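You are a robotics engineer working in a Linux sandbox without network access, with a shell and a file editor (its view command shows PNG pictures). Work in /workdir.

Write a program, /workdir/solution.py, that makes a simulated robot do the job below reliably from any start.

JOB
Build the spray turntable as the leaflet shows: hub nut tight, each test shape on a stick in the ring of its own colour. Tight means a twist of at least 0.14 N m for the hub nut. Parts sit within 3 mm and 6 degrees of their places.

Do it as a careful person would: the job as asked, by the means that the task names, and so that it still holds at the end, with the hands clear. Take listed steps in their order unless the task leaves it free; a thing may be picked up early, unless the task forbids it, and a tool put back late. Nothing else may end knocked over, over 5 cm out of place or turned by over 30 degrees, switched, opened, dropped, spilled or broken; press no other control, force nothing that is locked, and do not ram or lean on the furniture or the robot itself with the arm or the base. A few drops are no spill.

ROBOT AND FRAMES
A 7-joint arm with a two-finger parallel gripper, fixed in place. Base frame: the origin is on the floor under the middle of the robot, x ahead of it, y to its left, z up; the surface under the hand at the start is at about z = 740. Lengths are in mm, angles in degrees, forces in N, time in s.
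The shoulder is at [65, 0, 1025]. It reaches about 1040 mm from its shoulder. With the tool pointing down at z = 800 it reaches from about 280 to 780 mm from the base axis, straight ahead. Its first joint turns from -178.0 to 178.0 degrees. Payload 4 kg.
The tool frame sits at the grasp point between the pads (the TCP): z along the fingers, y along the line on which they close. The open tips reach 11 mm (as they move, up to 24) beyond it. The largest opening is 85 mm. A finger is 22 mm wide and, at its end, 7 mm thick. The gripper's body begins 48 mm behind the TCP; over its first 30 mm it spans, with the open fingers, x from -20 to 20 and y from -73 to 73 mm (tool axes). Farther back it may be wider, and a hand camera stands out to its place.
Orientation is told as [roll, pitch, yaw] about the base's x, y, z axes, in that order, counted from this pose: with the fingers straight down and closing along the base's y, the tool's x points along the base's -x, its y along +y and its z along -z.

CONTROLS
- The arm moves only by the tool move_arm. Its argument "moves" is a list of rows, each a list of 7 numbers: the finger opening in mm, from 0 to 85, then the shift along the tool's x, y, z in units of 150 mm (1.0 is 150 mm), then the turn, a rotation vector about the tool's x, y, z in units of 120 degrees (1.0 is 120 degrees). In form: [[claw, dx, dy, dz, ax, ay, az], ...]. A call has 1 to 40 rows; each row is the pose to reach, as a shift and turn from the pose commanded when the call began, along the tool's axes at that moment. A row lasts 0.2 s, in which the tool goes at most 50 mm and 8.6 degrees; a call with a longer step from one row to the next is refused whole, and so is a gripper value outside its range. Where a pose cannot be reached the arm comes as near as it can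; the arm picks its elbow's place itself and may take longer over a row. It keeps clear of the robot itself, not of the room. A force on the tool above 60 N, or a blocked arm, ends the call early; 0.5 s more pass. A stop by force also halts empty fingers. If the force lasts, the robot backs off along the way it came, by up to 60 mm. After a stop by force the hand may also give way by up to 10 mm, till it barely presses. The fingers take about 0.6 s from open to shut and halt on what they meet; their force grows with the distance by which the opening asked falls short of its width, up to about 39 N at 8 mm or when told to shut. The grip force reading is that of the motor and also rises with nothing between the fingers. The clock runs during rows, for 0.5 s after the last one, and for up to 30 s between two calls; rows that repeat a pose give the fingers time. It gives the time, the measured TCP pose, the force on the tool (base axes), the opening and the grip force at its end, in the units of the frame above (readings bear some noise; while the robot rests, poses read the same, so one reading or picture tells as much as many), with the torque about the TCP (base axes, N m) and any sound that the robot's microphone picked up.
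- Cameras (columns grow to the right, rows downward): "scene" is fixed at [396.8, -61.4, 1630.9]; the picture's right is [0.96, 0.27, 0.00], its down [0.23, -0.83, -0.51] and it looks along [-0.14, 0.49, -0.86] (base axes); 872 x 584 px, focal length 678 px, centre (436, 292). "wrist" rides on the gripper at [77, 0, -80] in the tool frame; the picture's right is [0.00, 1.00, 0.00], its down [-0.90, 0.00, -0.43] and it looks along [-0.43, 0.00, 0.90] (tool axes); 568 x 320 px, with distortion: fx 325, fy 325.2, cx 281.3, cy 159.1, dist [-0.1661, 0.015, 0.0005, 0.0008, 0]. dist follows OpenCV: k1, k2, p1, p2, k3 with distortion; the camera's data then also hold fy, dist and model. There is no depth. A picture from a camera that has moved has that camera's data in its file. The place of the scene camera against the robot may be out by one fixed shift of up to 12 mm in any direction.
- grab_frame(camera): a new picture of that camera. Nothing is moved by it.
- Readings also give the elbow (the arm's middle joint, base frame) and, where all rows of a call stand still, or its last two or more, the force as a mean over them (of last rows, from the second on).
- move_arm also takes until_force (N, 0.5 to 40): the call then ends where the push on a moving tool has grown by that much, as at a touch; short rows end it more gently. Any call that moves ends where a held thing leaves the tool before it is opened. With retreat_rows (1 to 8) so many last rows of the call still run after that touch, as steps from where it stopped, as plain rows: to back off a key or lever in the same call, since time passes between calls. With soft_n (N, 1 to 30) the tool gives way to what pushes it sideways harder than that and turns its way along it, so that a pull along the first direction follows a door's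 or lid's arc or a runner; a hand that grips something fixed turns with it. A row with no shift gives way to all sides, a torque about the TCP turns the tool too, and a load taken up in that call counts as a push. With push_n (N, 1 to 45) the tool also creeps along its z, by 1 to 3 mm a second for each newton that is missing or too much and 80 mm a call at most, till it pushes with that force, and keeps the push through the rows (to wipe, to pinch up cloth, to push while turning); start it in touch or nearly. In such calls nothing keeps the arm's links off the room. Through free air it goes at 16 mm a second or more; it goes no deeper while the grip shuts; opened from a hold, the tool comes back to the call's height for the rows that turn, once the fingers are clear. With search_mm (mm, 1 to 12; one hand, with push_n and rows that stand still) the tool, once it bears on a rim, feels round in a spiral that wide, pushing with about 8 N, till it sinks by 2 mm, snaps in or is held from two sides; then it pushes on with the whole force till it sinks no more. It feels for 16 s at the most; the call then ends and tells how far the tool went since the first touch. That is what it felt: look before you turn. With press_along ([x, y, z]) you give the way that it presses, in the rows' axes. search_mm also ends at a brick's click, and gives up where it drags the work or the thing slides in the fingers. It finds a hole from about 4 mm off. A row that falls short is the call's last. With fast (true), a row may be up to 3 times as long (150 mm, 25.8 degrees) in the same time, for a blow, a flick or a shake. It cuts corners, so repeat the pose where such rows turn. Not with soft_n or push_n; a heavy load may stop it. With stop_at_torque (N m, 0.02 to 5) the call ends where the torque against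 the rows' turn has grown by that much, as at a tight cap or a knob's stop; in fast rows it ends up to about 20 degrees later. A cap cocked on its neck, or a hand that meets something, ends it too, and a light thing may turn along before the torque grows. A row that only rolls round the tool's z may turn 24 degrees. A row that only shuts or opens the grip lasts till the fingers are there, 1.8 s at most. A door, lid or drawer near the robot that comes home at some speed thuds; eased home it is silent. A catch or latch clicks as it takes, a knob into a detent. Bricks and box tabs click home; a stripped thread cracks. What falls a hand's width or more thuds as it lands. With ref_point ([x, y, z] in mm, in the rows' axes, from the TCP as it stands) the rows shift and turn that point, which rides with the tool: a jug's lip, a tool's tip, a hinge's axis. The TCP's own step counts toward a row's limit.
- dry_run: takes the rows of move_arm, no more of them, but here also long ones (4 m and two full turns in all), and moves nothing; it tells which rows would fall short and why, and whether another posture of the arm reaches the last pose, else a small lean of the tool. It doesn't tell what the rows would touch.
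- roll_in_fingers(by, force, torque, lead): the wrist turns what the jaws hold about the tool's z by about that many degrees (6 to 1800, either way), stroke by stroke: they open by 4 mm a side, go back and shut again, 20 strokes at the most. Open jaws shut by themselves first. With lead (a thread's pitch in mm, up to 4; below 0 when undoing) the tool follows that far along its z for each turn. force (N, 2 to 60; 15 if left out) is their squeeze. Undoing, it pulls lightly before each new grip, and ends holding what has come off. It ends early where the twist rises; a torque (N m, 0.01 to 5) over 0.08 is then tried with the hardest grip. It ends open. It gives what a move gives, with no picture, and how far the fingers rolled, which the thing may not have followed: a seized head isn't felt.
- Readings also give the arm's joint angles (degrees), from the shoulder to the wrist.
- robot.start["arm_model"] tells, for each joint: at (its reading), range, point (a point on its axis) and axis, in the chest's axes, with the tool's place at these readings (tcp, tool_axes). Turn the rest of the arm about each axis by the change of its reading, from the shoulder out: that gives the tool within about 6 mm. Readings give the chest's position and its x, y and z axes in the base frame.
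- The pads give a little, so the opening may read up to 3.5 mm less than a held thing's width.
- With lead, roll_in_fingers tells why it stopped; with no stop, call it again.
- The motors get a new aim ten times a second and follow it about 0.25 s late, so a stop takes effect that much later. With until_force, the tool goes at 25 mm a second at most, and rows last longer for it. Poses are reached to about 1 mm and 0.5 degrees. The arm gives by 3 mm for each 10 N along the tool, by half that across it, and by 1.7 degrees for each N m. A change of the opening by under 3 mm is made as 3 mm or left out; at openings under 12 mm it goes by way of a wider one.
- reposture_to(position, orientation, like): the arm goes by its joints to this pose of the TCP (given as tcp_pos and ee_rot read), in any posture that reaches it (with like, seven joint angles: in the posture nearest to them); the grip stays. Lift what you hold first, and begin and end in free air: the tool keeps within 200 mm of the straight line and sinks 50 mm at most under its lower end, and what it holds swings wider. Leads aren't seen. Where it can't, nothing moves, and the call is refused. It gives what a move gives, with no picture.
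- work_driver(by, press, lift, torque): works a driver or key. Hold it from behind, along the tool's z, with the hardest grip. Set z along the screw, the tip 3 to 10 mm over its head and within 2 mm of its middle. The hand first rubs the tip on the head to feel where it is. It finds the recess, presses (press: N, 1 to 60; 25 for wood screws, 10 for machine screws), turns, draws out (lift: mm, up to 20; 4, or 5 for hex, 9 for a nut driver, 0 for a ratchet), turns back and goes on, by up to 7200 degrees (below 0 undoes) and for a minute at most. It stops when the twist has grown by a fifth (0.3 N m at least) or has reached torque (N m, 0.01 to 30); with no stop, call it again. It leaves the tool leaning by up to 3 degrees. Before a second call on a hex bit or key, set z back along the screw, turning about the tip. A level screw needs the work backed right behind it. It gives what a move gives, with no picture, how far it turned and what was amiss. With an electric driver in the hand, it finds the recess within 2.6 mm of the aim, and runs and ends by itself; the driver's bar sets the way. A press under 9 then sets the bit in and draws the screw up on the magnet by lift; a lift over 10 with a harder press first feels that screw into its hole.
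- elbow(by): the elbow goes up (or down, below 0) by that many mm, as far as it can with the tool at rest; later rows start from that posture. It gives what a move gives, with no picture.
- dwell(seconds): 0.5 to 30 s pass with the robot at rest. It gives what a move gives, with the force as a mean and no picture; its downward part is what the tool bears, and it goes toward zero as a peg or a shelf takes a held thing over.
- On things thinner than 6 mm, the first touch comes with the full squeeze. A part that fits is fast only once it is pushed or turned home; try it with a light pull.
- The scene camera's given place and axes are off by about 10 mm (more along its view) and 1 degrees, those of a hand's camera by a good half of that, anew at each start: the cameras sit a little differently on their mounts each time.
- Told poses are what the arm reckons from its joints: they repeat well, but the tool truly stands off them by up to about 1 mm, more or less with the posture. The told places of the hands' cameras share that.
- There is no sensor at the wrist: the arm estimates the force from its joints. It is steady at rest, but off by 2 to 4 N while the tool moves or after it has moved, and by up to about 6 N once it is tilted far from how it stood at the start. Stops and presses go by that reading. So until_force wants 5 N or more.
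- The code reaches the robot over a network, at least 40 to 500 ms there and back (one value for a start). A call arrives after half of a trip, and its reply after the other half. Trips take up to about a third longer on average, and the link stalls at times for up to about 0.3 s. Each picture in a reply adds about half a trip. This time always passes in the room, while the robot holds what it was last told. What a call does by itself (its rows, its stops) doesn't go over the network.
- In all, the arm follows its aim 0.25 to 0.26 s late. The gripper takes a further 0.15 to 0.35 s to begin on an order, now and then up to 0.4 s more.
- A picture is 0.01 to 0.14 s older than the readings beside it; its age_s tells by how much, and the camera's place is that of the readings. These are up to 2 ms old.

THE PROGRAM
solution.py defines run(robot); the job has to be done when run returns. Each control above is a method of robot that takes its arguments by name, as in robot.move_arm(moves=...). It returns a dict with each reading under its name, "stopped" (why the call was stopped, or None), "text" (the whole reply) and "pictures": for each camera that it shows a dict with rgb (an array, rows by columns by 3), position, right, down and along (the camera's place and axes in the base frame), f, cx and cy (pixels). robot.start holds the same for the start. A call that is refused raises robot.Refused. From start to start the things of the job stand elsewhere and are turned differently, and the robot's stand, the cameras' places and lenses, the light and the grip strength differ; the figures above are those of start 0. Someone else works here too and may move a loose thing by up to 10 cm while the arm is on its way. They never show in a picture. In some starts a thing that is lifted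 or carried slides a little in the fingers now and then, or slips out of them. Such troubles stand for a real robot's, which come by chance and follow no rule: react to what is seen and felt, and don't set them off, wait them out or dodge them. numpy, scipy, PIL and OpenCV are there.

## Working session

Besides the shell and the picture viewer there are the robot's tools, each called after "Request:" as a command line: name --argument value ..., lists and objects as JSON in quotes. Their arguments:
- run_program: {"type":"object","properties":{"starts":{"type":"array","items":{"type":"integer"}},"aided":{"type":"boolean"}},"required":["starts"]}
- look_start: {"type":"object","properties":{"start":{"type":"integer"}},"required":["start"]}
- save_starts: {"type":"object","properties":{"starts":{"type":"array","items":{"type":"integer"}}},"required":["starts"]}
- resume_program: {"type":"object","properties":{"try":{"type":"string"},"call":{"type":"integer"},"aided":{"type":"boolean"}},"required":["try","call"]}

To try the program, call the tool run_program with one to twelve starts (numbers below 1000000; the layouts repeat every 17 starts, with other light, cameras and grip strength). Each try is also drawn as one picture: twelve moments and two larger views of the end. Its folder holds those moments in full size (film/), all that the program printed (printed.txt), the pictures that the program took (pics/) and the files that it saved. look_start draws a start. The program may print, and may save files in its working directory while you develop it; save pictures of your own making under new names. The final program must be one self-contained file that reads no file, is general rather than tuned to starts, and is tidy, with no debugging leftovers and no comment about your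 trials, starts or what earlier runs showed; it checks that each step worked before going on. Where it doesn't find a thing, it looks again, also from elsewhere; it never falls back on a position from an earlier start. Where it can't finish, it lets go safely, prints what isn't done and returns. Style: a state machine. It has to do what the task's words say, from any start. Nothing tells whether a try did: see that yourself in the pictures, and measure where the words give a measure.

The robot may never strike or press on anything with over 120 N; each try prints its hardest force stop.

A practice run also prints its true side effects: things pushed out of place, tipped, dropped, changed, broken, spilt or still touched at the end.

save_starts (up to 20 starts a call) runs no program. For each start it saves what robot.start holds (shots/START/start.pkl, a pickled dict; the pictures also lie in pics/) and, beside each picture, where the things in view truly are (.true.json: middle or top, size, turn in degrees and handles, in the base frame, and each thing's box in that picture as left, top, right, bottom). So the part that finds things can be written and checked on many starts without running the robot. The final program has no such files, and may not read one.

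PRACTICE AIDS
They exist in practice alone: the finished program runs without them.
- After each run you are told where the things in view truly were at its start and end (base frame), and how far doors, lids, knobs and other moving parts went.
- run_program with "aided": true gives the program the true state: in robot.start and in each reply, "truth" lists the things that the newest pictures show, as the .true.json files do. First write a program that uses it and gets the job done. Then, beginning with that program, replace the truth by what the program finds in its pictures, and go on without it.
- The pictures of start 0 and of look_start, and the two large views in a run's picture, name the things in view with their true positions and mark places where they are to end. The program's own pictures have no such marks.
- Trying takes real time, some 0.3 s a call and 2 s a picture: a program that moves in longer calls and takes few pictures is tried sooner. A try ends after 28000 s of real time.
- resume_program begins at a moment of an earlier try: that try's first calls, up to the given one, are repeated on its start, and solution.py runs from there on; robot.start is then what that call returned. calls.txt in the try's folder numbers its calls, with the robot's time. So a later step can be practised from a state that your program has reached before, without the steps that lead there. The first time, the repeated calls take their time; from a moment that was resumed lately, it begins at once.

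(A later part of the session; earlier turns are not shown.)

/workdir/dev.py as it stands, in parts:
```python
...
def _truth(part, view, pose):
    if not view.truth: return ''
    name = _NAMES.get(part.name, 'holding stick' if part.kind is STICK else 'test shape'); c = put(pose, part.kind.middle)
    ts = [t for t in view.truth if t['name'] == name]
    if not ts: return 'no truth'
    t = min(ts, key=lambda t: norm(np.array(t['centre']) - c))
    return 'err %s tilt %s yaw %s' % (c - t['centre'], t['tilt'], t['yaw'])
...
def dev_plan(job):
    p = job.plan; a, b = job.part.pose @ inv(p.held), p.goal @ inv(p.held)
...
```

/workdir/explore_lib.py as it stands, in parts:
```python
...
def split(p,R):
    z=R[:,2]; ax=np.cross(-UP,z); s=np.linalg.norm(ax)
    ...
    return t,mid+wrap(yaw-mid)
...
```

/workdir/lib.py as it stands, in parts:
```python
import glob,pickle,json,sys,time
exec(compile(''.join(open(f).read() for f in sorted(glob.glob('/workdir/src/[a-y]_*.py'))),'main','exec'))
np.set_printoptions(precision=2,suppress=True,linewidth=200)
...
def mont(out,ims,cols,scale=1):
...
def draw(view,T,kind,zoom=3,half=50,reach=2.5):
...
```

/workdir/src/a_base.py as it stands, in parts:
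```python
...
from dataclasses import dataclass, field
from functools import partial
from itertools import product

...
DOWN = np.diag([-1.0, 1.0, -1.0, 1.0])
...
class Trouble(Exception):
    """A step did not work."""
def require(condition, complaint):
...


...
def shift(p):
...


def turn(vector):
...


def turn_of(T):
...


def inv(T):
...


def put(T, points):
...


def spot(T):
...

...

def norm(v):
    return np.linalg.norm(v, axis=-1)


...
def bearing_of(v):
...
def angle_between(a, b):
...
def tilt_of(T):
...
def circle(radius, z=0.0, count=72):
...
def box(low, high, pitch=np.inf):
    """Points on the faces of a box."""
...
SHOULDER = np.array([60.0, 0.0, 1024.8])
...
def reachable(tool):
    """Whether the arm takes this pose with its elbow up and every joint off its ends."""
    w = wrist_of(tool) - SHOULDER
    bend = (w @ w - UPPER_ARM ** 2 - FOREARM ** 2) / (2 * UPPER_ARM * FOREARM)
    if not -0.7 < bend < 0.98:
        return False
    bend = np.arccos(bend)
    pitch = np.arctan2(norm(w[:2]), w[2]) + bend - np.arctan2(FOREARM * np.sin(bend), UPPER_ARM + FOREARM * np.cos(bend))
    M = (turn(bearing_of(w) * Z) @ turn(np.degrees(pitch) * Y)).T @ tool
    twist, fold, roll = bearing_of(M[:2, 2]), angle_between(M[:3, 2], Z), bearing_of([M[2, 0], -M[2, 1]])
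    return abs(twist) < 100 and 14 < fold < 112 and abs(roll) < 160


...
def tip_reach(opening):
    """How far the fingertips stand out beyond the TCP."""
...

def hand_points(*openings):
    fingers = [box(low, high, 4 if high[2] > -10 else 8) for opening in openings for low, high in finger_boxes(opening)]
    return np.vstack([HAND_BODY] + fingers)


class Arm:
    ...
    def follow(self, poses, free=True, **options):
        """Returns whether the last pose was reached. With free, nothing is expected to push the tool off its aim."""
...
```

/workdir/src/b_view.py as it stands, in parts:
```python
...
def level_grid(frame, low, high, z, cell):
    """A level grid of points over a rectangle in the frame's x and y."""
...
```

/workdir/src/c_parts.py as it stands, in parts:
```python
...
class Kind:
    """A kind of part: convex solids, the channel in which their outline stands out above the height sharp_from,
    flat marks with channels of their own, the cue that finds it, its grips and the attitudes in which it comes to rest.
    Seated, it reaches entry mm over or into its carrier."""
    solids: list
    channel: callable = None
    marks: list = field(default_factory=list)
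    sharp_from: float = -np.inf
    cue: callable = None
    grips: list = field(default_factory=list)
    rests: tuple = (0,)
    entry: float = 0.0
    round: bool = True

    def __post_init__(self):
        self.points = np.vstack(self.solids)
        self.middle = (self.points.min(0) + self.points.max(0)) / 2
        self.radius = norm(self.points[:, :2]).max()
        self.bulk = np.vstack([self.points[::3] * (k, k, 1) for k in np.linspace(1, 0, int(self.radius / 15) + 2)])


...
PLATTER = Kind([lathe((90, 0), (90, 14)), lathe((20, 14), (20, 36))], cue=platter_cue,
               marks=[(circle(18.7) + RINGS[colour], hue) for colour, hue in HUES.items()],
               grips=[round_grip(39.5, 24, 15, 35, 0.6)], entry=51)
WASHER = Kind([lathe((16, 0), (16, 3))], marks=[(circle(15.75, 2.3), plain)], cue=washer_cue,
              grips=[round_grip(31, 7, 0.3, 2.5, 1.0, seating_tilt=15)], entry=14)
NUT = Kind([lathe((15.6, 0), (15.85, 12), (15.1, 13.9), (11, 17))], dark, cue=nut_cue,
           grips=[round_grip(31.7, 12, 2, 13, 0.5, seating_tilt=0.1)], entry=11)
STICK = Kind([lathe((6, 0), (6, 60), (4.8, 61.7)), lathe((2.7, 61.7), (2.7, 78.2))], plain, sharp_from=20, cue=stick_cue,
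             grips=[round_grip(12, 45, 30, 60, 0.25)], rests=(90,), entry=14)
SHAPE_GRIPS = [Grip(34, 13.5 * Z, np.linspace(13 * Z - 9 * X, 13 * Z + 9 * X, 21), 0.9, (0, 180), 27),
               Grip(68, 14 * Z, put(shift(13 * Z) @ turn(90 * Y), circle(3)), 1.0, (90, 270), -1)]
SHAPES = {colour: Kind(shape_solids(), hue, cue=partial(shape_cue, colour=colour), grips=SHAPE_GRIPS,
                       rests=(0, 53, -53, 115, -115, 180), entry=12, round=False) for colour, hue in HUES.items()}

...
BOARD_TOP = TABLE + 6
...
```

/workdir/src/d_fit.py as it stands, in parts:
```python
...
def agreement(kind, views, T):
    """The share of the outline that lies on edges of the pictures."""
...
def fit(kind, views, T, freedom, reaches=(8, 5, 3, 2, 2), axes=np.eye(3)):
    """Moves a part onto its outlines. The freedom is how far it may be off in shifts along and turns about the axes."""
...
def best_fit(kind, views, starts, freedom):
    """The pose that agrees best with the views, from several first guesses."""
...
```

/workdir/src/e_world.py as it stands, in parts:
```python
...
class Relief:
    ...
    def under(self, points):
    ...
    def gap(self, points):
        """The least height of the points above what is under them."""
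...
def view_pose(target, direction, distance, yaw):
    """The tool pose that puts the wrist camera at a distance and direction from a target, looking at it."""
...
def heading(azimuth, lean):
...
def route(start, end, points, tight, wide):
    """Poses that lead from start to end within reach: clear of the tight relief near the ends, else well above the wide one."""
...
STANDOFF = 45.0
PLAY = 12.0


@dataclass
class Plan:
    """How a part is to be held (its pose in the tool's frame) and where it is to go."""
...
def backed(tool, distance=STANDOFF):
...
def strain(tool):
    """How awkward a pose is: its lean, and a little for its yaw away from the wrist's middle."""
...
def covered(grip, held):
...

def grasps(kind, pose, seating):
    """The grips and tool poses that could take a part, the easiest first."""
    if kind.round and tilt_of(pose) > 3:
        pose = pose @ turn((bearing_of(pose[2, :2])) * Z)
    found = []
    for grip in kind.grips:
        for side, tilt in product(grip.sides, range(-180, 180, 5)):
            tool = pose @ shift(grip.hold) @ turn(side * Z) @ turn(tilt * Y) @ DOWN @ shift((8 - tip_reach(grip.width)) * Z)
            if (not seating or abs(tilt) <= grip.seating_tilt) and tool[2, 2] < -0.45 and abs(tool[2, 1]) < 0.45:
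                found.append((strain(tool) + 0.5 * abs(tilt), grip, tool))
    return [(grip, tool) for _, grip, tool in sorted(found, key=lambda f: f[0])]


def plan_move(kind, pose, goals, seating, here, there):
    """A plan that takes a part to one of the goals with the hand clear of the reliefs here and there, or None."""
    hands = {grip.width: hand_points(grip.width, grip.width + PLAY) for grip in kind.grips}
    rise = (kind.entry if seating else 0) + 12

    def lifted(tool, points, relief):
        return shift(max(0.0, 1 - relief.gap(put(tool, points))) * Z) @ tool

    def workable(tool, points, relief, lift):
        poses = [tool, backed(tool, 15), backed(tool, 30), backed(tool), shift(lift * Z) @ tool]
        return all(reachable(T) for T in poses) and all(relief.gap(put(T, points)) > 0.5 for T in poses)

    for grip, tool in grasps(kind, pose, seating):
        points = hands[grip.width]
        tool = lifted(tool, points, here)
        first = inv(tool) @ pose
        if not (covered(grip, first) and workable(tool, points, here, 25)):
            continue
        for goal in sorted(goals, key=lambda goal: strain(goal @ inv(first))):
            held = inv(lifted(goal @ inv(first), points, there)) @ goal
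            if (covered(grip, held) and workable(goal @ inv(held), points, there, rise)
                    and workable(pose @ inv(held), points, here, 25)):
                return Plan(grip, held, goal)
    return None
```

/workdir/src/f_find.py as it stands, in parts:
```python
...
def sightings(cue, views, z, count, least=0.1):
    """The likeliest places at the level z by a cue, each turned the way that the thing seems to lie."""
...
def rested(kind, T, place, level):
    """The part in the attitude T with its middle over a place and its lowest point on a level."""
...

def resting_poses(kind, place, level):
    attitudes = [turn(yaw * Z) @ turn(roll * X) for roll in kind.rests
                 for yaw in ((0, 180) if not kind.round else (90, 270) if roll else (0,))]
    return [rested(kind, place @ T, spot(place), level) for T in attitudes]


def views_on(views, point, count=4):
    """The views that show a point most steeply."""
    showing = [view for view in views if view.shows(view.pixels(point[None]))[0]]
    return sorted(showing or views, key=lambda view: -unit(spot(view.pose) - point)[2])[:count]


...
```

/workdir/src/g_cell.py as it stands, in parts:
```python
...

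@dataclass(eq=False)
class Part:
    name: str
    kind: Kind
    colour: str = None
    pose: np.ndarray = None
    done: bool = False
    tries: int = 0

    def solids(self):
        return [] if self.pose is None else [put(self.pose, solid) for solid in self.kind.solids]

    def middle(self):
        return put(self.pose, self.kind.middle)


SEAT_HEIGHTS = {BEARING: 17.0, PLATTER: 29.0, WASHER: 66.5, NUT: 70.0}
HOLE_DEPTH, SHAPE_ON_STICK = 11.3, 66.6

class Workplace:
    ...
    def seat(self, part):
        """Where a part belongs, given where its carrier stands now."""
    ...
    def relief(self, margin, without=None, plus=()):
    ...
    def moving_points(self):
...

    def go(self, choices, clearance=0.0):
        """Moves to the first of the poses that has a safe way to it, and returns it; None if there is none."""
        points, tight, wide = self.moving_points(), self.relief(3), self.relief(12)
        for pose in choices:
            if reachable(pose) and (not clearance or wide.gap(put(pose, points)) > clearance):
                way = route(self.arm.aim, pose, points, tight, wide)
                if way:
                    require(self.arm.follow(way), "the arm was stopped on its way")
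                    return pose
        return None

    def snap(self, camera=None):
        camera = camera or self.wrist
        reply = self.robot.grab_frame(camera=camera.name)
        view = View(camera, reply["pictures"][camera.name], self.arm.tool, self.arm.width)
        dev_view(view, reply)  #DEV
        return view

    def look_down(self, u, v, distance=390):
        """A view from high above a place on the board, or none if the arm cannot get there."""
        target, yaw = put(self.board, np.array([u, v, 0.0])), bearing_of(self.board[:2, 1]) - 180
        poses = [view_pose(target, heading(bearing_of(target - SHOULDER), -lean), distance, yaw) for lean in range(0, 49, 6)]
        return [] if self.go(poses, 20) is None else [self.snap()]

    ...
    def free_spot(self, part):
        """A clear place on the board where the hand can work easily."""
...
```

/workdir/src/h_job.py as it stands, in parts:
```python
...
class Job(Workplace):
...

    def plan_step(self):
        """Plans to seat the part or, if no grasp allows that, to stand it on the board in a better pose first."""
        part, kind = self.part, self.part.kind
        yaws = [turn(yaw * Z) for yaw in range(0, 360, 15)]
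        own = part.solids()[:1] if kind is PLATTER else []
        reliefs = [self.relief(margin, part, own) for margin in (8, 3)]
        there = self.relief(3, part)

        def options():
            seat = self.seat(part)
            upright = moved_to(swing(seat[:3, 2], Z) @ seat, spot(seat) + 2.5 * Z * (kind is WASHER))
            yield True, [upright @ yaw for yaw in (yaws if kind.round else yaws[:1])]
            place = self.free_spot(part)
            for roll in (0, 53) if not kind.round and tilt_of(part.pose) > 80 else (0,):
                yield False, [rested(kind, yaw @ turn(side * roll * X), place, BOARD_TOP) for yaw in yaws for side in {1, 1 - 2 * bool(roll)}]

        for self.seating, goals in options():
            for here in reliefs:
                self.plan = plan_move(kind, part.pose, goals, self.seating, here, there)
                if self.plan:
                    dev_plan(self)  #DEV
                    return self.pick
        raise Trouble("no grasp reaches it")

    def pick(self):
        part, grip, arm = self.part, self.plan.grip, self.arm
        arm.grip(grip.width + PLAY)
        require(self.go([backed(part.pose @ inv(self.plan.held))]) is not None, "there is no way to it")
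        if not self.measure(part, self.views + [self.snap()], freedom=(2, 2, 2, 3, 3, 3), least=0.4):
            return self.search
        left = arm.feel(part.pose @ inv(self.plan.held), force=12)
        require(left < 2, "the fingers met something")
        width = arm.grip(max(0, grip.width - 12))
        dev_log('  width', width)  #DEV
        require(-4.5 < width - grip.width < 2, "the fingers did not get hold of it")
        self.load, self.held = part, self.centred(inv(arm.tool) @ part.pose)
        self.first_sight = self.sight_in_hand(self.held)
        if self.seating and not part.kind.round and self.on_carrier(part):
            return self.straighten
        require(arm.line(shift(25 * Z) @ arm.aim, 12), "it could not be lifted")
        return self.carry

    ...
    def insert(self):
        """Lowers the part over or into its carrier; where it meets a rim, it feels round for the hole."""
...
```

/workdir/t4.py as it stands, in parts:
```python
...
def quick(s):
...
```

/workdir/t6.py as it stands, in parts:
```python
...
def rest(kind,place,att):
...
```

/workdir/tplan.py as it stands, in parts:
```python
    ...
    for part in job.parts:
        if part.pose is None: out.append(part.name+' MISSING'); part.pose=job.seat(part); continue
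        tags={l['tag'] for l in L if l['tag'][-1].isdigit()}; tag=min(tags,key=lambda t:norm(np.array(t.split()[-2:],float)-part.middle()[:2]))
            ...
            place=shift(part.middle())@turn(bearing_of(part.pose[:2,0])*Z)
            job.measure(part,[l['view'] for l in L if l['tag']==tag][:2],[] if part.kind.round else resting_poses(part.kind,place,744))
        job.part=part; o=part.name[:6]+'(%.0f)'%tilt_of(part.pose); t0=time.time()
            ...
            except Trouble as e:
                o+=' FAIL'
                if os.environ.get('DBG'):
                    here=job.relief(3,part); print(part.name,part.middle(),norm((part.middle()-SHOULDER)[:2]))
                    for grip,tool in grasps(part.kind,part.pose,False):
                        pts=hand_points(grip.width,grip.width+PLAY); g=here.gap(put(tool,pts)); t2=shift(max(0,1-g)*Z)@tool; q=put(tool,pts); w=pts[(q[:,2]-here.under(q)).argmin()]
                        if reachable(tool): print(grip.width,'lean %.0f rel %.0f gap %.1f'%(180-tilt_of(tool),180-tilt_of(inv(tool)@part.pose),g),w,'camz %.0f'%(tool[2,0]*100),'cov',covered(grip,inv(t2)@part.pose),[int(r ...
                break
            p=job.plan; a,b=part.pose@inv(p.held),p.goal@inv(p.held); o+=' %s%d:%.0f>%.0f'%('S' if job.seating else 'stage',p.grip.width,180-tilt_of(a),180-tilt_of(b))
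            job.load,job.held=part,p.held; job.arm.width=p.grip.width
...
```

```bash
cd /workdir && python - <<'E'
def sub(p,old,new,count=1):
    s=open(p).read(); assert old in s,(p,old); open(p,'w').write(s.replace(old,new,count))
def block(p,start,end,new):
    s=open(p).read(); i=s.index(start); j=s.index(end,i) if end else len(s); open(p,'w').write(s[:i]+new+s[j:])
A,B,C,D,E,F,G,H=['src/'+n+'.py' for n in 'a_base b_view c_parts d_fit e_world f_find g_cell h_job'.split()]
sub(A,'''    """Whether the arm takes this pose with its elbow up and every joint off its ends."""''','''    """Whether the arm takes this pose with its elbow up, clear of its own mast and with every joint off its ends."""''')
sub(A,'if not -0.7 < bend < 0.98:','if not (-0.7 < bend < 0.98 and -90 < bearing_of(w) < 110):')
sub(A,'''def norm(v):''','''def turn_about(point, vector):
    return shift(point) @ turn(vector) @ shift(-point)


def flat(v):
    return v * (1, 1, 0)


def norm(v):''')
block(C,'@dataclass\nclass Grip','@dataclass(eq=False)\nclass Kind','''@dataclass
class Grip:
    """A way to hold a part: the pads shut to its width along one of the axes, with their centre on the point hold,
    and must cover a share of the contact points. It serves for seating up to a tilt from the part's own axis."""
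    width: float
    hold: np.ndarray
    contact: np.ndarray
    share: float
    axes: list
    seating_tilt: float = -1.0
    penalty: float = 0.0


def round_grip(width, hold, low, high, share, seating_tilt=55):
    return Grip(width, hold * Z, np.linspace(low * Z, high * Z, 21), share, circle(1, count=24), seating_tilt)


''')
block(C,'SHAPE_GRIPS =','SHAPES =','''SHAPE_GRIPS = [Grip(34, 13.5 * Z, np.linspace(13 * Z - 9 * X, 13 * Z + 9 * X, 21), 0.9, [Y, -Y], 27),
               Grip(68, 14 * Z, put(shift(13 * Z) @ turn(90 * Y), circle(3)), 1.0, [X, -X])]
SHAPE_MASS_CENTRE = np.array([-2.0, 0.0, 19.5])
''')
sub(C,'rests=(0, 53, -53, 115, -115, 180)','rests=(0, 53, -53, 105, -105, 180)')
block(E,'def grasps','def plan_move','''def pinches(kind, pose):
    """Level grips on a part as it lies, between extreme points that face each other well enough not to slip."""
    for axis in circle(1, count=36) @ pose[:3, :3]:
        ends = kind.points[np.argsort(kind.points @ axis)[[0, -1]]]
        skew = angle_between(ends[1] - ends[0], axis)
        if skew < 20:
            yield Grip((ends[1] - ends[0]) @ axis, ends.mean(0), np.vstack([ends + d for d in box(-1.5 * np.ones(3), 1.5 * np.ones(3))]),
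                       1.0, [axis], penalty=30 + 3 * skew)


def grasps(kind, pose, seating, failed):
    """The grips and tool poses that could take a part, the easiest first and those like the failed ones last."""
    if kind.round and tilt_of(pose) > 3:
        pose = pose @ turn((bearing_of(pose[2, :2])) * Z)
    found = []
    for grip in kind.grips + ([] if seating or kind.round else list(pinches(kind, pose))):
        for axis, tilt in product(grip.axes, range(-180, 180, 5)):
            side = turn((bearing_of(axis) - 90) * Z) @ turn((90 - angle_between(axis, Z)) * X)
            tool = pose @ shift(grip.hold) @ side @ turn(tilt * Y) @ DOWN
            if (not seating or abs(tilt) <= grip.seating_tilt) and tool[2, 2] < -0.45 and abs(tool[2, 1]) < 0.45:
                depth = max(8, put(inv(tool) @ pose, grip.contact)[:, 2].max() + 1 if grip.share == 1 else 0)
                tool = tool @ shift((depth - tip_reach(grip.width)) * Z)
                likeness = sum(np.exp(-(norm(turn_of(inv(tool) @ T)) / 25) ** 2) for T in failed)
                found.append((strain(tool) + 0.5 * abs(tilt) * seating + grip.penalty + 30 * likeness, grip, tool))
    return [(grip, tool) for _, grip, tool in sorted(found, key=lambda f: f[0])]


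''')
block(E,'def plan_move',None,'''def plan_move(kind, pose, choices, goals, rise, here, there):
    """A plan that takes a part with one of the grasps to one of the goals, clear of the reliefs here and there, or None."""
    def lifted(tool, points, relief):
        return shift(max(0.0, 1 - relief.gap(put(tool, points))) * Z) @ tool

    def workable(tool, points, relief, lift):
        poses = [tool, backed(tool, 15), backed(tool, 30), backed(tool), shift(lift * Z) @ tool]
        return all(reachable(T) for T in poses) and all(relief.gap(put(T, points)) > 0.5 for T in poses)

    for grip, tool in choices:
        if not reachable(tool):
            continue
        points = hand_points(grip.width, grip.width + PLAY)
        tool = lifted(tool, points, here)
        first = inv(tool) @ pose
        if not (covered(grip, first) and workable(tool, points, here, 25)):
            continue
        for goal in sorted((goal for goal in goals if reachable(goal @ inv(first))), key=lambda goal: strain(goal @ inv(first))):
            held = inv(lifted(goal @ inv(first), points, there)) @ goal
            if (covered(grip, held) and workable(goal @ inv(held), points, there, rise)
                    and workable(pose @ inv(held), points, here, 25)):
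                return Plan(grip, held, goal)
    return None
''')
sub(A,'def hand_points(*openings):','@lru_cache(maxsize=64)\ndef hand_points(*openings):')
sub(A,'from functools import partial','from functools import lru_cache, partial')
sub(G,'    tries: int = 0\n','    tries: int = 0\n    failed: list = field(default_factory=list)\n')
block(G,'    def go(','    def snap','''    def go(self, choices, clearance=0.0):
        """Moves to the first of the poses that has a safe way to it, and returns it; None if there is none."""
        points, tight, wide = self.moving_points(), self.relief(3), self.relief(12)
        free = (pose for pose in choices if reachable(pose) and (not clearance or wide.gap(put(pose, points)) > clearance))
        for pose in islice(free, 12):
            way = route(self.arm.aim, pose, points, tight, wide)
            if way and self.arm.follow(way):
                return pose
            require(not (way and self.arm.reply["stopped"]), "the arm was stopped on its way")
        return None

''')
sub(A,'from itertools import product','from itertools import islice, product')
sub(G,'''        poses = [view_pose(target, heading(bearing_of(target - SHOULDER), -lean), distance, yaw) for lean in range(0, 49, 6)]
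''','''        poses = (view_pose(target, heading(bearing_of(target - SHOULDER) + aside, -lean), distance, yaw)
                 for lean, aside in product(range(0, 49, 6), (0, 45, 90)))
''')
block(H,'    def plan_step','    def pick','''    def staging_poses(self, part):
        """Sets of poses on a free spot of the board: upright, else rolled part of the way, else as the part lies now."""
        place, tilt = self.free_spot(part), tilt_of(part.pose)
        attitudes = [[np.eye(4)]] + [[turn(roll * X), turn(-roll * X)] for roll in sorted(part.kind.rests) if 0 < roll < tilt - 25]
        for choice in attitudes + [[part.pose]]:
            yield [rested(part.kind, yaw @ T, place, BOARD_TOP) for yaw in YAWS for T in choice]

    def plan_step(self):
        """Plans to seat the part or, if no grasp allows that, to put it on the board in a better pose first."""
        part, kind = self.part, self.part.kind
        own = part.solids()[:1] if kind is PLATTER else []
        reliefs = [self.relief(margin, part, own) for margin in (8, 3)]
        there = self.relief(3, part)
        seats = [self.seat(part) @ shift(2.5 * Z * (kind is WASHER)) @ yaw for yaw in (YAWS if kind.round else YAWS[:1])]
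        for goals in chain([seats], self.staging_poses(part)):
            self.seating = goals is seats
            choices = grasps(kind, part.pose, self.seating, part.failed)
            for here in reliefs:
                self.plan = plan_move(kind, part.pose, choices, goals, self.rise(), here, there)
                if self.plan:
                    dev_plan(self)  #DEV
                    return self.pick
        raise Trouble("no grasp reaches it")

    def rise(self):
        return 12 + self.part.kind.entry * self.seating

''')
sub(A,'from itertools import islice','from itertools import chain, islice')
sub(E,'PLAY = 12.0\n','PLAY = 12.0\nYAWS = [turn(yaw * Z) for yaw in range(0, 360, 15)]\n')
sub('tplan.py','grasps(part.kind,part.pose,False)','grasps(part.kind,part.pose,False,[])')
E
time python tplan.py 1 6 9 14 2 8 11 4
```

```text
1 thrust(1) S41:1>0 | platte(0) S39:10>10 yaw+0 | washer(0) S31:10>10 | hub nu(1) S31:1>0 | stick (1) S12:1>0 | stick (0) S12:0>0 | stick (1) S12:1>0 | stick (0) S12:0>0 | green (1) S34:1>0 | blue s(1) S34:1>0 | red sh(53) stage68:2>55 stage34:0>0 stage34:0>0 stage34:0>0 | yellow(26) S34:14>15
6 thrust(1) S41:1>0 | platte(0) S39:30>30 yaw+0 | washer(3) S31:3>0 | hub nu(2) S31:2>0 | stick (0) S12:0>0 | stick (0) S12:0>0 | stick (0) S12:0>0 | stick (0) S12:0>0 | green (54) FAIL | blue s(1) S34:1>0 | red sh(2) S34:2>0 | yellow(2) S34:2>0
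9 thrust(1) S41:1>0 | platte(0) S39:0>0 yaw+0 | washer(1) S31:1>0 | hub nu(3) S31:3>0 | stick (0) S12:0>0 | stick (0) S12:0>0 | stick (1) S12:1>0 | stick (0) S12:0>0 | green (1) S34:1>0 | blue s(101) stage68:38>65 S34:0>0 | red sh(1) S34:1>0 | yellow(2) S34:2>0
14 thrust(2) S41:2>0 | platte(0) S39:0>0 yaw+0 | washer(4) S31:7>10 | hub nu(1) S31:1>0 | stick (1) S12:1>0 | stick (0) S12:0>0 | stick (0) S12:0>0 | stick (0) S12:0>0 | green (54) stage68:4>50 S34:0>0 | blue s(0) S34:0>0 | red sh(1) S34:10>10 | yellow(2) S34:2>0
2 thrust(1) S41:15>15 | platte(0) S39:35>35 yaw+0 | washer(3) S31:3>0 | hub nut MISSING | stick (1) S12:1>0 | stick (0) S12:0>0 | stick (0) S12:0>0 | stick (0) S12:0>0 | green (1) S34:1>0 | blue s(1) S34:1>0 | red sh(1) S34:1>0 | yellow(0) S34:0>0
8 thrust(2) S41:2>0 | platte(0) S39:15>15 yaw+0 | washer(1) S31:1>0 | hub nut MISSING | stick (1) S12:1>0 | stick (0) S12:0>0 | stick (0) S12:0>0 | stick (0) S12:0>0 | green (1) S34:1>0 | blue s(5) S34:5>0 | red sh(1) S34:1>0 | yellow(2) S34:2>0
11 thrust(14) S41:4>10 | platte(0) S39:0>0 yaw+0 | washer(1) S31:1>0 | hub nu(2) stage31:13>15 S31:0>0 | stick (1) S12:1>0 | stick (1) S12:1>0 | stick (1) S12:1>0 | stick (1) S12:1>0 | green (1) S34:1>0 | blue s(1) S34:1>0 | red sh(1) S34:16>15NOROUTE | yellow(0) S34:0>0
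4 thrust(1) S41:11>10 | platte(0) S39:45>45 yaw+9 | washer(3) S31:10>10 | hub nu(2) S31:2>0 | stick (0) S12:0>0 | stick (0) S12:0>0 | stick (1) S12:1>0 | stick (1) S12:1>0 | green (2) S34:2>0 | blue s(1) stage34:1>0 S34:5>5 | red sh(4) S34:4>0 | yellow(2) S34:2>0
real	2m32.684s
user	2m32.461s
sys	0m1.853s
```

```bash
cd /workdir && cat t4.py | head -40; cat > /tmp/z.py <<'E'
import sys; sys.path.insert(0,'/workdir')
from t4 import *
ims=[]
for s,name,kind in ((2,'hub nut',NUT),(8,'hub nut',NUT),(9,'test shape',SHAPES['blue']),(6,'test shape',SHAPES['green'])):
    L,c,board,foot=quick(s); V=[l['view'] for l in L if l['tag'] in('survey','high')]
    t=max((t for l in L for t in l['truth'] if t['name']==name),key=lambda t:t['tilt']); print(s,t,len(V))
    for p in sightings(kind.cue,V,758,3):
        near=views_on(V,spot(p)); T=best_fit(kind,near,resting_poses(kind,p,BOARD_TOP),(8,8,8,10,10,10)); print('  ',spot(p),put(T,kind.middle),'%.0f %.2f'%(tilt_of(T),agreement(kind,near,T)),len(near))
    tags={l['tag'] for l in L if l['tag'][-1].isdigit()}; tag=min(tags,key=lambda g:norm(np.array(g.split()[-2:],float)-t['centre'][:2]))
    P=shift(np.array(t['centre'])-kind.points.mean(0))
    ims+=[draw(v,P,kind,2,70,0) for v in ([l['view'] for l in L if l['tag']==tag]+views_on(V,spot(P)))[:4]]
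mont('v/a.png',ims,4)
E
python /tmp/z.py
```

```text
from lib import *
import os
if not os.path.exists('/tmp/prep.pkl'):
    out={}
    for s in (1,6,9,14,2,8,11,4):
        L,c,board,foot,cal=prep(s); out[s]=(c['wrist'].error,c['wrist'].gains,board,foot)
    pickle.dump(out,open('/tmp/prep.pkl','wb'))
PREP=load('/tmp/prep.pkl')
def quick(s):
    L,c=session(s,'016'); c['wrist'].error,c['wrist'].gains,board,foot=PREP[s]
    for l in L: l['view'].refresh()
    return L,c,board,foot
def cases(want,first=True):
    for s in PREP:
        L,c,board,foot=quick(s); tags=[]
        for l in L:
            if l['tag'].startswith(want) and l['tag'] not in tags: tags.append(l['tag'])
        for tag in tags[:1 if first else 9]:
            views=[l['view'] for l in L if l['tag']==tag]; xy=np.array(tag.split()[-2:],float)
            th=min([t for l in L for t in l['truth'] if t['name']==want],key=lambda t:norm(np.array(t['centre'][:2])-xy))
            yield s,views,th
def trial(C,kind,fr=(8,8,8,12,12,0),show=None,verbose=True):
    ims=[];E=[]
    for s,views,th in C:
        cen=np.array(th['centre']); T0=shift(cen-kind.height/2*Z+[3,-2,0])@turn((th['yaw']+3)*Z)
        T=fit(kind,views,T0,fr); e=put(T,kind.height/2*Z)-cen
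        g=np.concatenate([Match(v,T,kind,2).gaps(T) for v in views]); ag=agreement(kind,views,T)
        if verbose: print(s,'err',e,'tilt %.1f'%tilt_of(T),th['tilt'],'yaw %.1f'%wrap(bearing_of(T[:2,0])-th['yaw']),'agree %.2f'%ag,'gap %.2f %.2f'%(np.median(g),1.48*np.median(abs(g))))
        E.append([*e,tilt_of(T)-th['tilt'],ag,np.median(g)])
        if show: ims+=[draw(v,T,kind,*show) for v in views]
    print('mean',np.mean(E,0),'rms',np.sqrt(np.mean(np.square(E),0))[:4])
    if show: mont('v/a.png',ims,6)
def tune(C,make,p0,fr=(3,3,0,0,0,0),iters=3,doubt=2.0):
    p=np.array(p0,float); C=[c for c in C if c[2]['tilt']==0]
    for it in range(iters):
        kind=make(p); A=[];b=[]
        for s,views,th in C:
            cen=np.array(th['centre']); T0=shift([*cen[:2],th['foot_top_z'][0]])@turn(th['yaw']*Z); T=fit(kind,views,T0,fr,(4,3,2))
            for v in views:
                m=Match(v,T,kind,2.5); g=m.gaps(T)
2 {'name': 'hub nut', 'centre': [419.0, 311.0, 754.0], 'size': [32.0, 32.0, 17.0], 'yaw': -109.0, 'tilt': 23, 'foot_top_z': [738.0, 770.0]} 5
   [423.49 310.04 758.  ] [419.86 310.04 756.04] 4 0.82 1
   [ 701.75 -218.19  758.  ] [ 706.26 -224.58  746.5 ] 2 0.31 2
   [ 707.75 -299.19  758.  ] [ 711.05 -305.51  750.27] 13 0.58 1
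8 {'name': 'hub nut', 'centre': [-132.0, 575.0, 752.0], 'size': [32.0, 32.0, 17.0], 'yaw': -33.0, 'tilt': 15, 'foot_top_z': [739.0, 765.0]} 5
   [574.22 268.66 758.  ] [580.33 265.82 742.64] 17 0.54 1
   [658.22 295.66 758.  ] [665.18 291.48 747.03] 12 0.64 1
   [634.22 214.66 758.  ] [639.39 208.22 747.08] 13 0.59 1
9 {'name': 'test shape', 'centre': [580.0, 110.0, 754.0], 'size': [68.0, 34.0, 34.0], 'yaw': -169.0, 'tilt': 155, 'foot_top_z': [723.0, 785.0]} 5
   [576.44 114.47 758.  ] [577.03 116.04 762.19] 101 0.97 1
   [147.95 649.53 758.  ] [143.34 654.88 761.21] 164 0.37 4
   [774.96 231.51 758.  ] [784.71 228.64 751.56] 2 0.56 1
6 {'name': 'test shape', 'centre': [773.0, 345.0, 757.0], 'size': [68.0, 34.0, 34.0], 'yaw': -149.0, 'tilt': 53, 'foot_top_z': [732.0, 781.0]} 5
   [771.83 343.55 758.  ] [773.94 344.84 756.78] 54 0.90 2
   [180.3  937.13 758.  ] [184.2  942.05 751.15] 43 0.34 3
```

View /workdir/v/a.png

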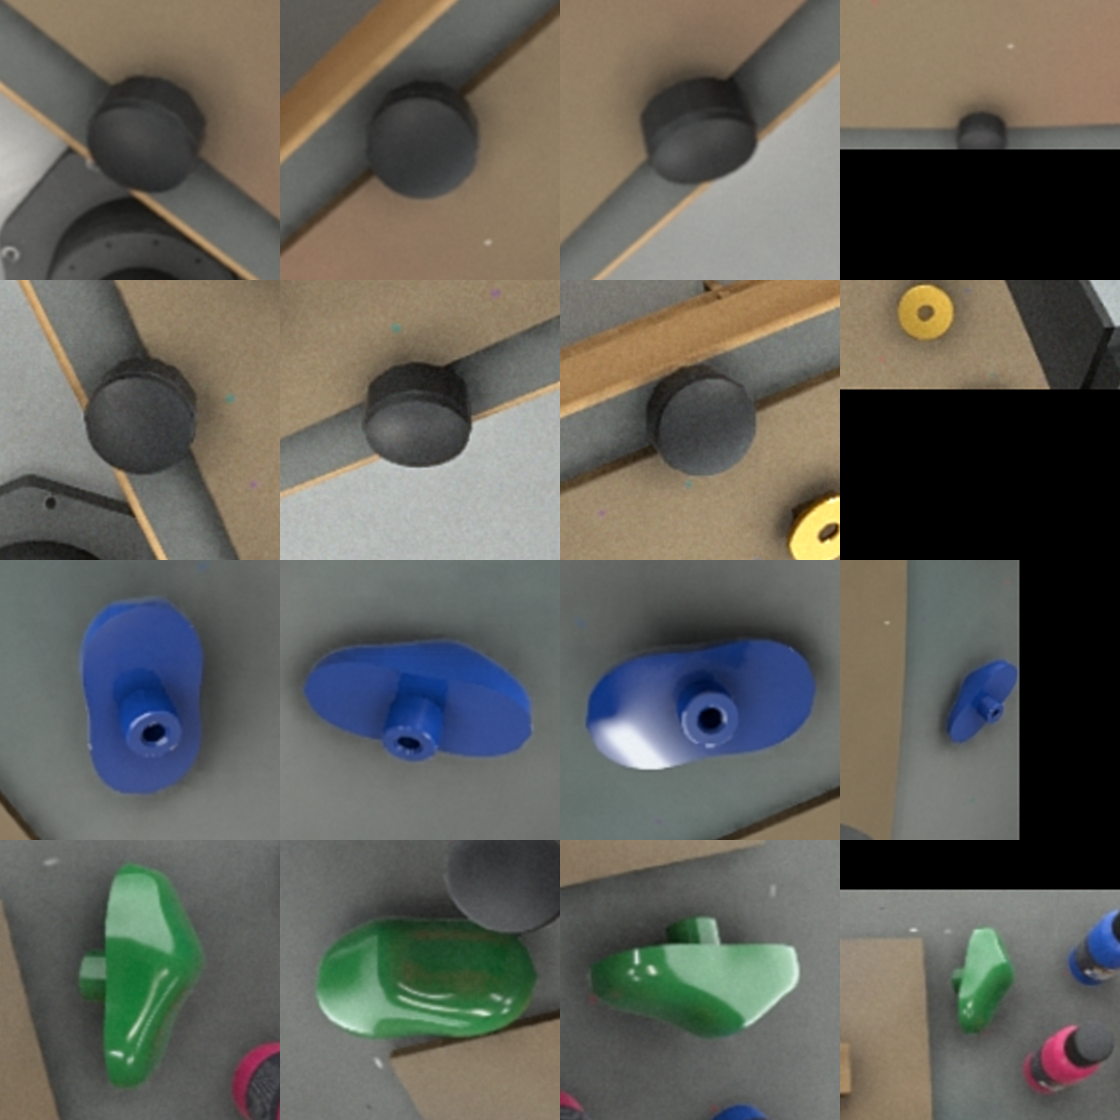

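```bash
cd /workdir && cat > /tmp/z.py <<'E'
import sys; sys.path.insert(0,'/workdir')
from t4 import *
K=SHAPES['blue']; P=K.points-SHAPE_MASS_CENTRE
rs=np.arange(-10,191,1.0); ps=np.arange(-50,51,1.0)
Hh=np.array([[-(P@(turn(p*Y)@turn(r*X))[2,:3]).min() for p in ps] for r in rs],np.float32)
for i,j in zip(*np.where(Hh<=cv2.erode(Hh,np.ones((9,9))))): print('roll',rs[i],'pitch',ps[j],'h %.1f'%Hh[i,j])
print(Hh.min(1)[10::10]); print(ps[Hh.argmin(1)][10::10])
L,c,board,foot=quick(9); V=[l['view'] for l in L if l['tag']=='test shape 580 110']; print({l['tag'] for l in L},len(V))
for r in (0,53,105,-105,160,-160,180):
  for p in (-20,0,20):
    for y in (-169,11):
        T=rested(K,turn(y*Z)@turn(p*Y)@turn(r*X),np.array([577,114,0.]),742); T=fit(K,V,T,(6,6,6,10,10,10),(8,5,3,3,2,2)); a=agreement(K,V,T)
        if a>0.6: print(r,p,y,'->',put(T,K.middle),Rotation.from_matrix(T[:3,:3]).as_euler('xyz',degrees=True),'%.2f'%a)
E
python /tmp/z.py
```

```text
roll -6.0 pitch -24.0 h 19.8
roll 0.0 pitch 0.0 h 19.5
roll 6.0 pitch -24.0 h 19.8
roll 51.0 pitch 0.0 h 17.9
roll 113.0 pitch 5.0 h 16.3
roll 178.0 pitch 22.0 h 13.1
roll 182.0 pitch 22.0 h 13.1
[19.5  19.85 19.82 19.56 18.99 17.98 18.47 18.54 18.04 17.   16.47 16.27 16.25 16.13 15.71 15.09 14.35 13.62 13.08 13.62]
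[  0. -23. -20. -16. -10.   0.   0.   0.   0.   0.   1.   4.   8.  12.  16.  19.  21.  22.  22.  22.]
{'washer 32 576', 'scene', 'hub nut -100 640', 'thrust bearing 255 366', 'test shape 634 364', 'survey', 'holding stick 478 425', 'holding stick 555 347', 'cal', 'test shape 580 110', 'leaf', 'test shape 402 389', 'high', 'platter 144 712', 'test shape 453 489'} 3
160 -20 11 -> [580.27 110.05 753.84] [-164.98  -18.04   11.33] 0.72
160 0 -169 -> [580.03 109.81 754.02] [ 162.73   18.76 -169.03] 0.84
160 20 -169 -> [580.02 109.81 754.02] [ 162.73   18.79 -169.03] 0.84
-160 -20 11 -> [580.28 110.04 753.87] [-164.53  -18.08   11.35] 0.72
-160 0 11 -> [580.28 110.04 753.88] [-164.57  -18.05   11.35] 0.72
-160 20 -169 -> [580.02 109.81 754.02] [ 162.88   18.8  -169.02] 0.84
180 -20 11 -> [580.27 110.04 753.85] [-164.73  -18.08   11.32] 0.72
180 0 -169 -> [580.03 109.81 754.02] [ 162.8    18.76 -169.03] 0.84
180 0 11 -> [580.32 110.02 753.9 ] [-165.07  -17.76   11.52] 0.72
180 20 -169 -> [580.03 109.81 754.02] [ 162.79   18.78 -169.03] 0.84
```

```bash
cd /workdir && cat > /tmp/ed.py <<'E'
def sub(p,old,new,count=1):
    s=open(p).read(); assert old in s,(p,old); open(p,'w').write(s.replace(old,new,count))
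def block(p,start,end,new):
    s=open(p).read(); i=s.index(start); j=s.index(end,i) if end else len(s); open(p,'w').write(s[:i]+new+s[j:])
A,B,C,D,E,F,G,H=['/workdir/src/'+n+'.py' for n in 'a_base b_view c_parts d_fit e_world f_find g_cell h_job'.split()]
E
python - <<'E'
exec(open('/tmp/ed.py').read())
sub(C,"rests=(0, 53, -53, 105, -105, 180)","rests=SHAPE_RESTS")
sub(C,"SHAPE_MASS_CENTRE =","SHAPE_RESTS = ((0, 0), (0, -24), (53, 0), (-53, 0), (110, 5), (-110, 5), (165, 20), (-165, 20))\nSHAPE_MASS_CENTRE =")
sub(C,"rests: tuple = (0,)","rests: tuple = ((0, 0),)")
sub(C,"rests=(90,), entry=14","rests=((0, 90),), entry=12")
sub(C,"and the attitudes in which it comes to rest.","and the rolls and pitches in which it rests.")
block(F,"def resting_poses","def views_on",'''def resting_poses(kind, place, level):
    attitudes = [turn(yaw * Z) @ turn(pitch * Y) @ turn(roll * X) for roll, pitch in kind.rests
                 for yaw in ((0,) if kind.round and not pitch else (0, 180))]
    return [rested(kind, place @ T, spot(place), level) for T in attitudes]


''')
block(H,"    def staging_poses","    def plan_step",'''    def staging_poses(self, part):
        """Sets of poses on a free spot of the board: upright and facing the robot as it will when seated, just upright,
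        rolled part of the way and let go a little above the board if need be, or else as the part lies now."""
        place, seat = self.free_spot(part), self.seat(part)
        facing = turn((bearing_of(seat[:2, 0]) + bearing_of(place - SHOULDER) - bearing_of(spot(seat) - SHOULDER)) * Z)
        yield [rested(part.kind, yaw @ facing, place, BOARD_TOP) for yaw in YAWS[-4:] + YAWS[:5]]
        yield [rested(part.kind, yaw, place, BOARD_TOP) for yaw in YAWS]
        for roll, drop in ((53, 0), (57, 8), (57, 16), (105, 0)):
            if roll < tilt_of(part.pose) - 25:
                yield [rested(part.kind, yaw @ turn(side * roll * X), place, BOARD_TOP + drop) for yaw in YAWS for side in (1, -1)]
        yield [rested(part.kind, yaw @ part.pose, place, BOARD_TOP) for yaw in YAWS]

''')
sub(E,"tool[2, 2] < -0.45 and","tool[2, 2] < -0.3 and")
sub('/workdir/tplan.py',"if l['tag']==tag][:2],[] if part.kind.round else resting_poses(part.kind,place,744))","if l['tag']==tag],[] if part.kind.round else resting_poses(part.kind,place,743),(8,8,8,10,10,10))")
sub('/workdir/tplan.py',"        if part.pose is None: out","        if os.environ.get('ONLY') and part.kind.round: part.pose=job.seat(part) if part is not job.platter else job.seat(part)@turn(bearing_of(job.board[:2,0])*Z); continue\n        if part.pose is None: out")
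sub('/workdir/tplan.py',"                o+=' FAIL'\n","""                o+=' FAIL'; Gd=level_grid(shift(part.middle()),(-250,-250),(250,250),0,1); mont('v/a.png',[(job.relief(3).under(Gd.reshape(-1,3)).reshape(Gd.shape[:2])[::-1]-740)*2.5],1)\n""")
sub('/workdir/tplan.py',"if reachable(tool): print","if reachable(tool) and g>-12: print")
sub('/workdir/tplan.py',"o+=' %s%d:%.0f>%.0f'%(","o+='' if job.seating else ' [%.0f@%.0f]'%(tilt_of(p.goal),put(p.goal,part.kind.points)[:,2].min()-746); o+=' %s%d:%.0f>%.0f'%(")
E
ONLY=1 DBG=1 python tplan.py 1 9 6 | tail -30
```

```text
1 green (0) S34:0>0 | blue s(1) S34:1>0 | red sh(53) [0@0] stage68:8>45 S34:0>0 | yellow(27) S34:14>15
9 green (3) S34:3>0 | blue s(155) [57@8] stage64:44>61NOROUTE [0@0] stage68:17>40 S34:0>0 6s | red sh(1) S34:1>0 | yellow(1) S34:1>0
green shape [773.6  345.06 755.97] 792.6489156113131
6 green (54) FAIL | blue s(1) S34:20>20 | red sh(1) S34:1>0 | yellow(1) S34:1>0
```

View /workdir/v/a.png

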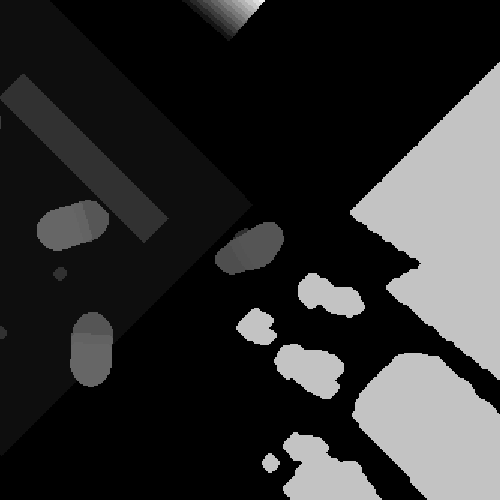

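```bash
cd /workdir && cat > /tmp/z.py <<'E'
import sys; sys.path.insert(0,'/workdir')
from lib import *
K=SHAPES['green']
for pose in (rested(K,turn(-149*Z)@turn(53*X),np.array([773.6,345,0]),740),rested(K,turn(-169*Z)@turn(19*Y)@turn(163*X),np.array([580,110,0]),740)):
  for a,axis in zip(range(0,180,5),circle(1, count=72) @ pose[:3, :3]):
    ends = K.points[np.argsort(K.points @ axis)[[0, -1]]]; sk=angle_between(ends[1] - ends[0], axis)
    if sk<27: print(a,'%.0f w %.0f'%(sk,(ends[1]-ends[0])@axis),ends.ravel(),put(pose,ends)[:,2]-740)
  print()
E
python /tmp/z.py
```

```text
0 21 w 61 [ 30.93  -7.14  17.53 -32.62   5.16  12.  ] [11.2 17.7]
5 17 w 62 [ 30.93  -7.14  17.53 -33.22   3.37  12.  ] [11.2  16.26]
10 15 w 64 [ 31.86  -5.63  16.07 -33.65   1.59  12.  ] [11.53 14.84]
15 14 w 65 [ 33.22  -2.65  13.61 -34.     0.    12.  ] [12.43 13.58]
20 11 w 67 [ 34.  -0.  12. -34.   0.  12.] [13.58 13.58]
25 6 w 68 [ 34.  -0.  12. -34.   0.  12.] [13.58 13.58]
30 1 w 68 [ 34.  -0.  12. -34.   0.  12.] [13.58 13.58]
35 4 w 68 [ 34.  -0.  12. -34.  -0.  12.] [13.58 13.58]
40 9 w 67 [ 34.  -0.  12. -34.  -0.  12.] [13.58 13.58]
45 10 w 66 [ 34.    -0.    12.   -33.22  -2.38  15.56] [13.58 13.82]
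50 14 w 65 [ 34.    -0.    12.   -32.62  -3.64  17.22] [13.58 13.81]
55 15 w 64 [ 33.22   3.28  12.   -31.86  -5.    18.87] [16.19 13.72]
60 18 w 62 [ 33.22   3.28  12.   -30.93  -6.32  20.4 ] [16.19 13.59]
65 21 w 60 [ 31.86   6.95  12.   -30.93  -6.32  20.4 ] [19.13 13.59]
70 25 w 58 [ 31.86   6.95  12.   -29.84  -7.41  21.55] [19.13 13.41]
110 10 w 38 [  2.39   6.58   0.    -9.58 -11.89  31.22] [11.61 15.65]
115 12 w 37 [  1.22   6.89   0.    -9.58 -11.89  31.22] [11.86 15.65]
120 12 w 37 [  0.     7.     0.    -7.23 -11.74  31.59] [11.95 15.99]
125 12 w 36 [ -0.61   6.97   0.    -4.84 -11.55  31.64] [11.92 16.17]
130 12 w 35 [ -1.81   6.76   0.    -2.43 -11.47  31.36] [11.75 16.07]
135 23 w 35 [-22.27  15.4   12.    -2.43 -11.47  31.36] [25.87 16.07]
175 24 w 58 [-31.86   7.07  12.    29.84  -8.41  18.57] [19.22 10.82]

0 12 w 64 [ 33.22   3.28  12.   -31.86  -5.72  18.26] [10.55 23.59]
5 13 w 65 [ 34.    -0.    12.   -31.86  -5.    18.87] [ 9.39 23.23]
10 14 w 65 [ 34.    -0.    12.   -32.62  -2.93  17.57] [ 9.39 25.23]
15 14 w 65 [ 34.    -0.    12.   -32.62  -1.95  17.79] [ 9.39 25.3 ]
20 16 w 64 [ 34.    -0.    12.   -32.62   1.95  17.79] [ 9.39 26.38]
25 16 w 64 [ 34.    -0.    12.   -31.86   4.02  19.34] [ 9.39 25.3 ]
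30 17 w 63 [ 33.65  -1.54  12.   -30.93   6.32  20.4 ] [ 9.08 24.68]
35 19 w 62 [ 32.62  -5.05  12.   -30.93   6.32  20.4 ] [ 8.44 24.68]
40 20 w 60 [ 31.86  -6.95  12.   -29.84   8.49  20.7 ] [ 8.17 24.66]
45 22 w 59 [ 30.93  -8.83  12.   -29.84   8.49  20.7 ] [ 7.95 24.66]
50 24 w 58 [ 29.84 -10.39  12.   -29.84   8.49  20.7 ] [ 7.87 24.66]
145 27 w 55 [-28.6  -11.71  12.84  28.6   11.65  12.  ] [25.77 14.37]
150 24 w 57 [-29.84 -10.44  14.94  28.6   11.65  12.  ] [24.63 14.37]
155 21 w 59 [-29.84 -10.34  16.13  29.84  10.39  12.  ] [23.58 13.62]
160 16 w 61 [-29.84 -10.15  17.35  29.84  10.39  12.  ] [22.53 13.62]
165 15 w 62 [-30.93  -8.36  17.76  30.93   8.83  12.  ] [23.01 12.83]
170 13 w 63 [-30.93  -8.36  17.76  31.86   6.95  12.  ] [23.01 12.01]
175 12 w 64 [-30.93  -7.91  18.76  32.62   5.05  12.  ] [22.23 11.23]
```

```bash
cd /workdir && cat > /tmp/z.py <<'E'
import sys; sys.path.insert(0,'/workdir')
from lib import *
K=SHAPES['green']
pose=rested(K,turn(-149*Z)@turn(53*X),np.array([773.6,345,0]),740)
G=grasps(K,pose,False,[]); print(len(G)); seen={}
for g,t in G:
    if reachable(t): seen.setdefault((round(bearing_of(t[:2,1])),round(g.width)),[]).append(round(180-tilt_of(t)))
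for k,v in seen.items(): print(k,v)
E
python /tmp/z.py; sed -n 22,32p tplan.py | cut -c1-260
```

```text
582
(-70, 38) [14, 19, 24, 29, 34]
(-50, 35) [13, 18, 23, 28, 33, 38]
(-60, 37) [16, 21, 26, 31]
(130, 35) [23, 28, 33, 38]
(110, 38) [34]
(-120, 62) [24, 29, 34, 39, 44, 49, 54, 59, 64, 69]
(60, 62) [24, 29, 34, 39, 44, 49, 54, 59, 64, 69]
(-130, 65) [46, 51, 56]
(50, 65) [46, 51, 56]
        job.part=part; o=part.name[:6]+'(%.0f)'%tilt_of(part.pose); t0=time.time()
        for k in range(4):
            try: job.plan_step()
            except Trouble as e:
                o+=' FAIL'; Gd=level_grid(shift(part.middle()),(-250,-250),(250,250),0,1); mont('v/a.png',[(job.relief(3).under(Gd.reshape(-1,3)).reshape(Gd.shape[:2])[::-1]-740)*2.5],1)
                if os.environ.get('DBG'):
                    here=job.relief(3,part); print(part.name,part.middle(),norm((part.middle()-SHOULDER)[:2]))
                    for grip,tool in grasps(part.kind,part.pose,False,[]):
                        pts=hand_points(grip.width,grip.width+PLAY); g=here.gap(put(tool,pts)); t2=shift(max(0,1-g)*Z)@tool; q=put(tool,pts); w=pts[(q[:,2]-here.under(q)).argmin()]
                        if reachable(tool) and g>-12: print(grip.width,'lean %.0f rel %.0f gap %.1f'%(180-tilt_of(tool),180-tilt_of(inv(tool)@part.pose),g),w,'camz %.0f'%(tool[2,0]*100),'cov',covered(grip,inv(t2)@part.pose),[int(reachable(T)) for T in (t2,back
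                break
```

```bash
cd /workdir && sed -i 's/if reachable(tool) and g>-12: print(grip.width,/if reachable(tool) and tool[2,2]<-0.65: print(round(grip.width),round(bearing_of(tool[:2,1])),q[(q[:,2]-here.under(q)).argmin()]-part.middle(),/' tplan.py && ONLY=1 DBG=1 python tplan.py 6 | awk 'NR%2==0' | head -24
```

```text
38 -50 [ 49.03 -32.93  32.49] lean 13 rel 53 gap -29.5 [ 20.    55.78 -16.67] camz 22 cov False [0, 1, 0]
38 -50 [  7.85 -59.65  31.9 ] lean 23 rel 54 gap -30.1 [-20.    49.78 -30.86] camz 38 cov False [1, 1, 1]
36 -60 [  7.45 -59.85  23.3 ] lean 14 rel 55 gap -38.7 [-20.    55.23 -16.48] camz 24 cov False [1, 1, 1]
35 -70 [-11.   -73.04  40.71] lean 21 rel 60 gap -21.3 [-20.    65.   -38.61] camz 35 cov False [1, 1, 1]
38 130 [  7.85 -59.65  31.9 ] lean 23 rel 54 gap -30.1 [ 20.   -49.78 -30.86] camz -38 cov False [1, 1, 1]
35 -70 [ -7.65 -71.82  40.71] lean 26 rel 62 gap -21.3 [-12.    65.   -38.61] camz 43 cov False [1, 1, 1]
38 130 [ 11.68 -64.27  23.13] lean 28 rel 54 gap -38.9 [ 20.   -55.78 -24.67] camz -46 cov False [1, 1, 1]
35 -70 [-11.89 -73.36  39.01] lean 31 rel 65 gap -23.0 [-12.    65.   -40.28] camz 51 cov False [1, 1, 1]
38 130 [ 13.35 -62.87  13.14] lean 33 rel 56 gap -48.9 [ 20.   -55.78 -16.67] camz -54 cov False [1, 1, 1]
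36 -60 [  1.18 -63.47  12.47] lean 34 rel 61 gap -49.6 [-20.    55.23 -16.48] camz 56 cov False [1, 1, 1]
35 110 [ -8.15 -72.    38.78] lean 36 rel 67 gap -23.3 [  4.   -65.   -38.61] camz -58 cov False [1, 1, 0]
61 180 [ 60.86 -32.01   9.72] lean 35 rel 28 gap -52.3 [ 20.   -61.74 -19.23] camz -57 cov False [0, 1, 0]
61 180 [ 60.86 -32.45   6.46] lean 40 rel 26 gap -55.6 [ 20.   -61.74 -19.23] camz -64 cov False [1, 1, 1]
61 180 [ 60.86 -32.63   3.26] lean 45 rel 25 gap -58.8 [ 20.   -61.74 -19.23] camz -71 cov False [1, 1, 1]
```

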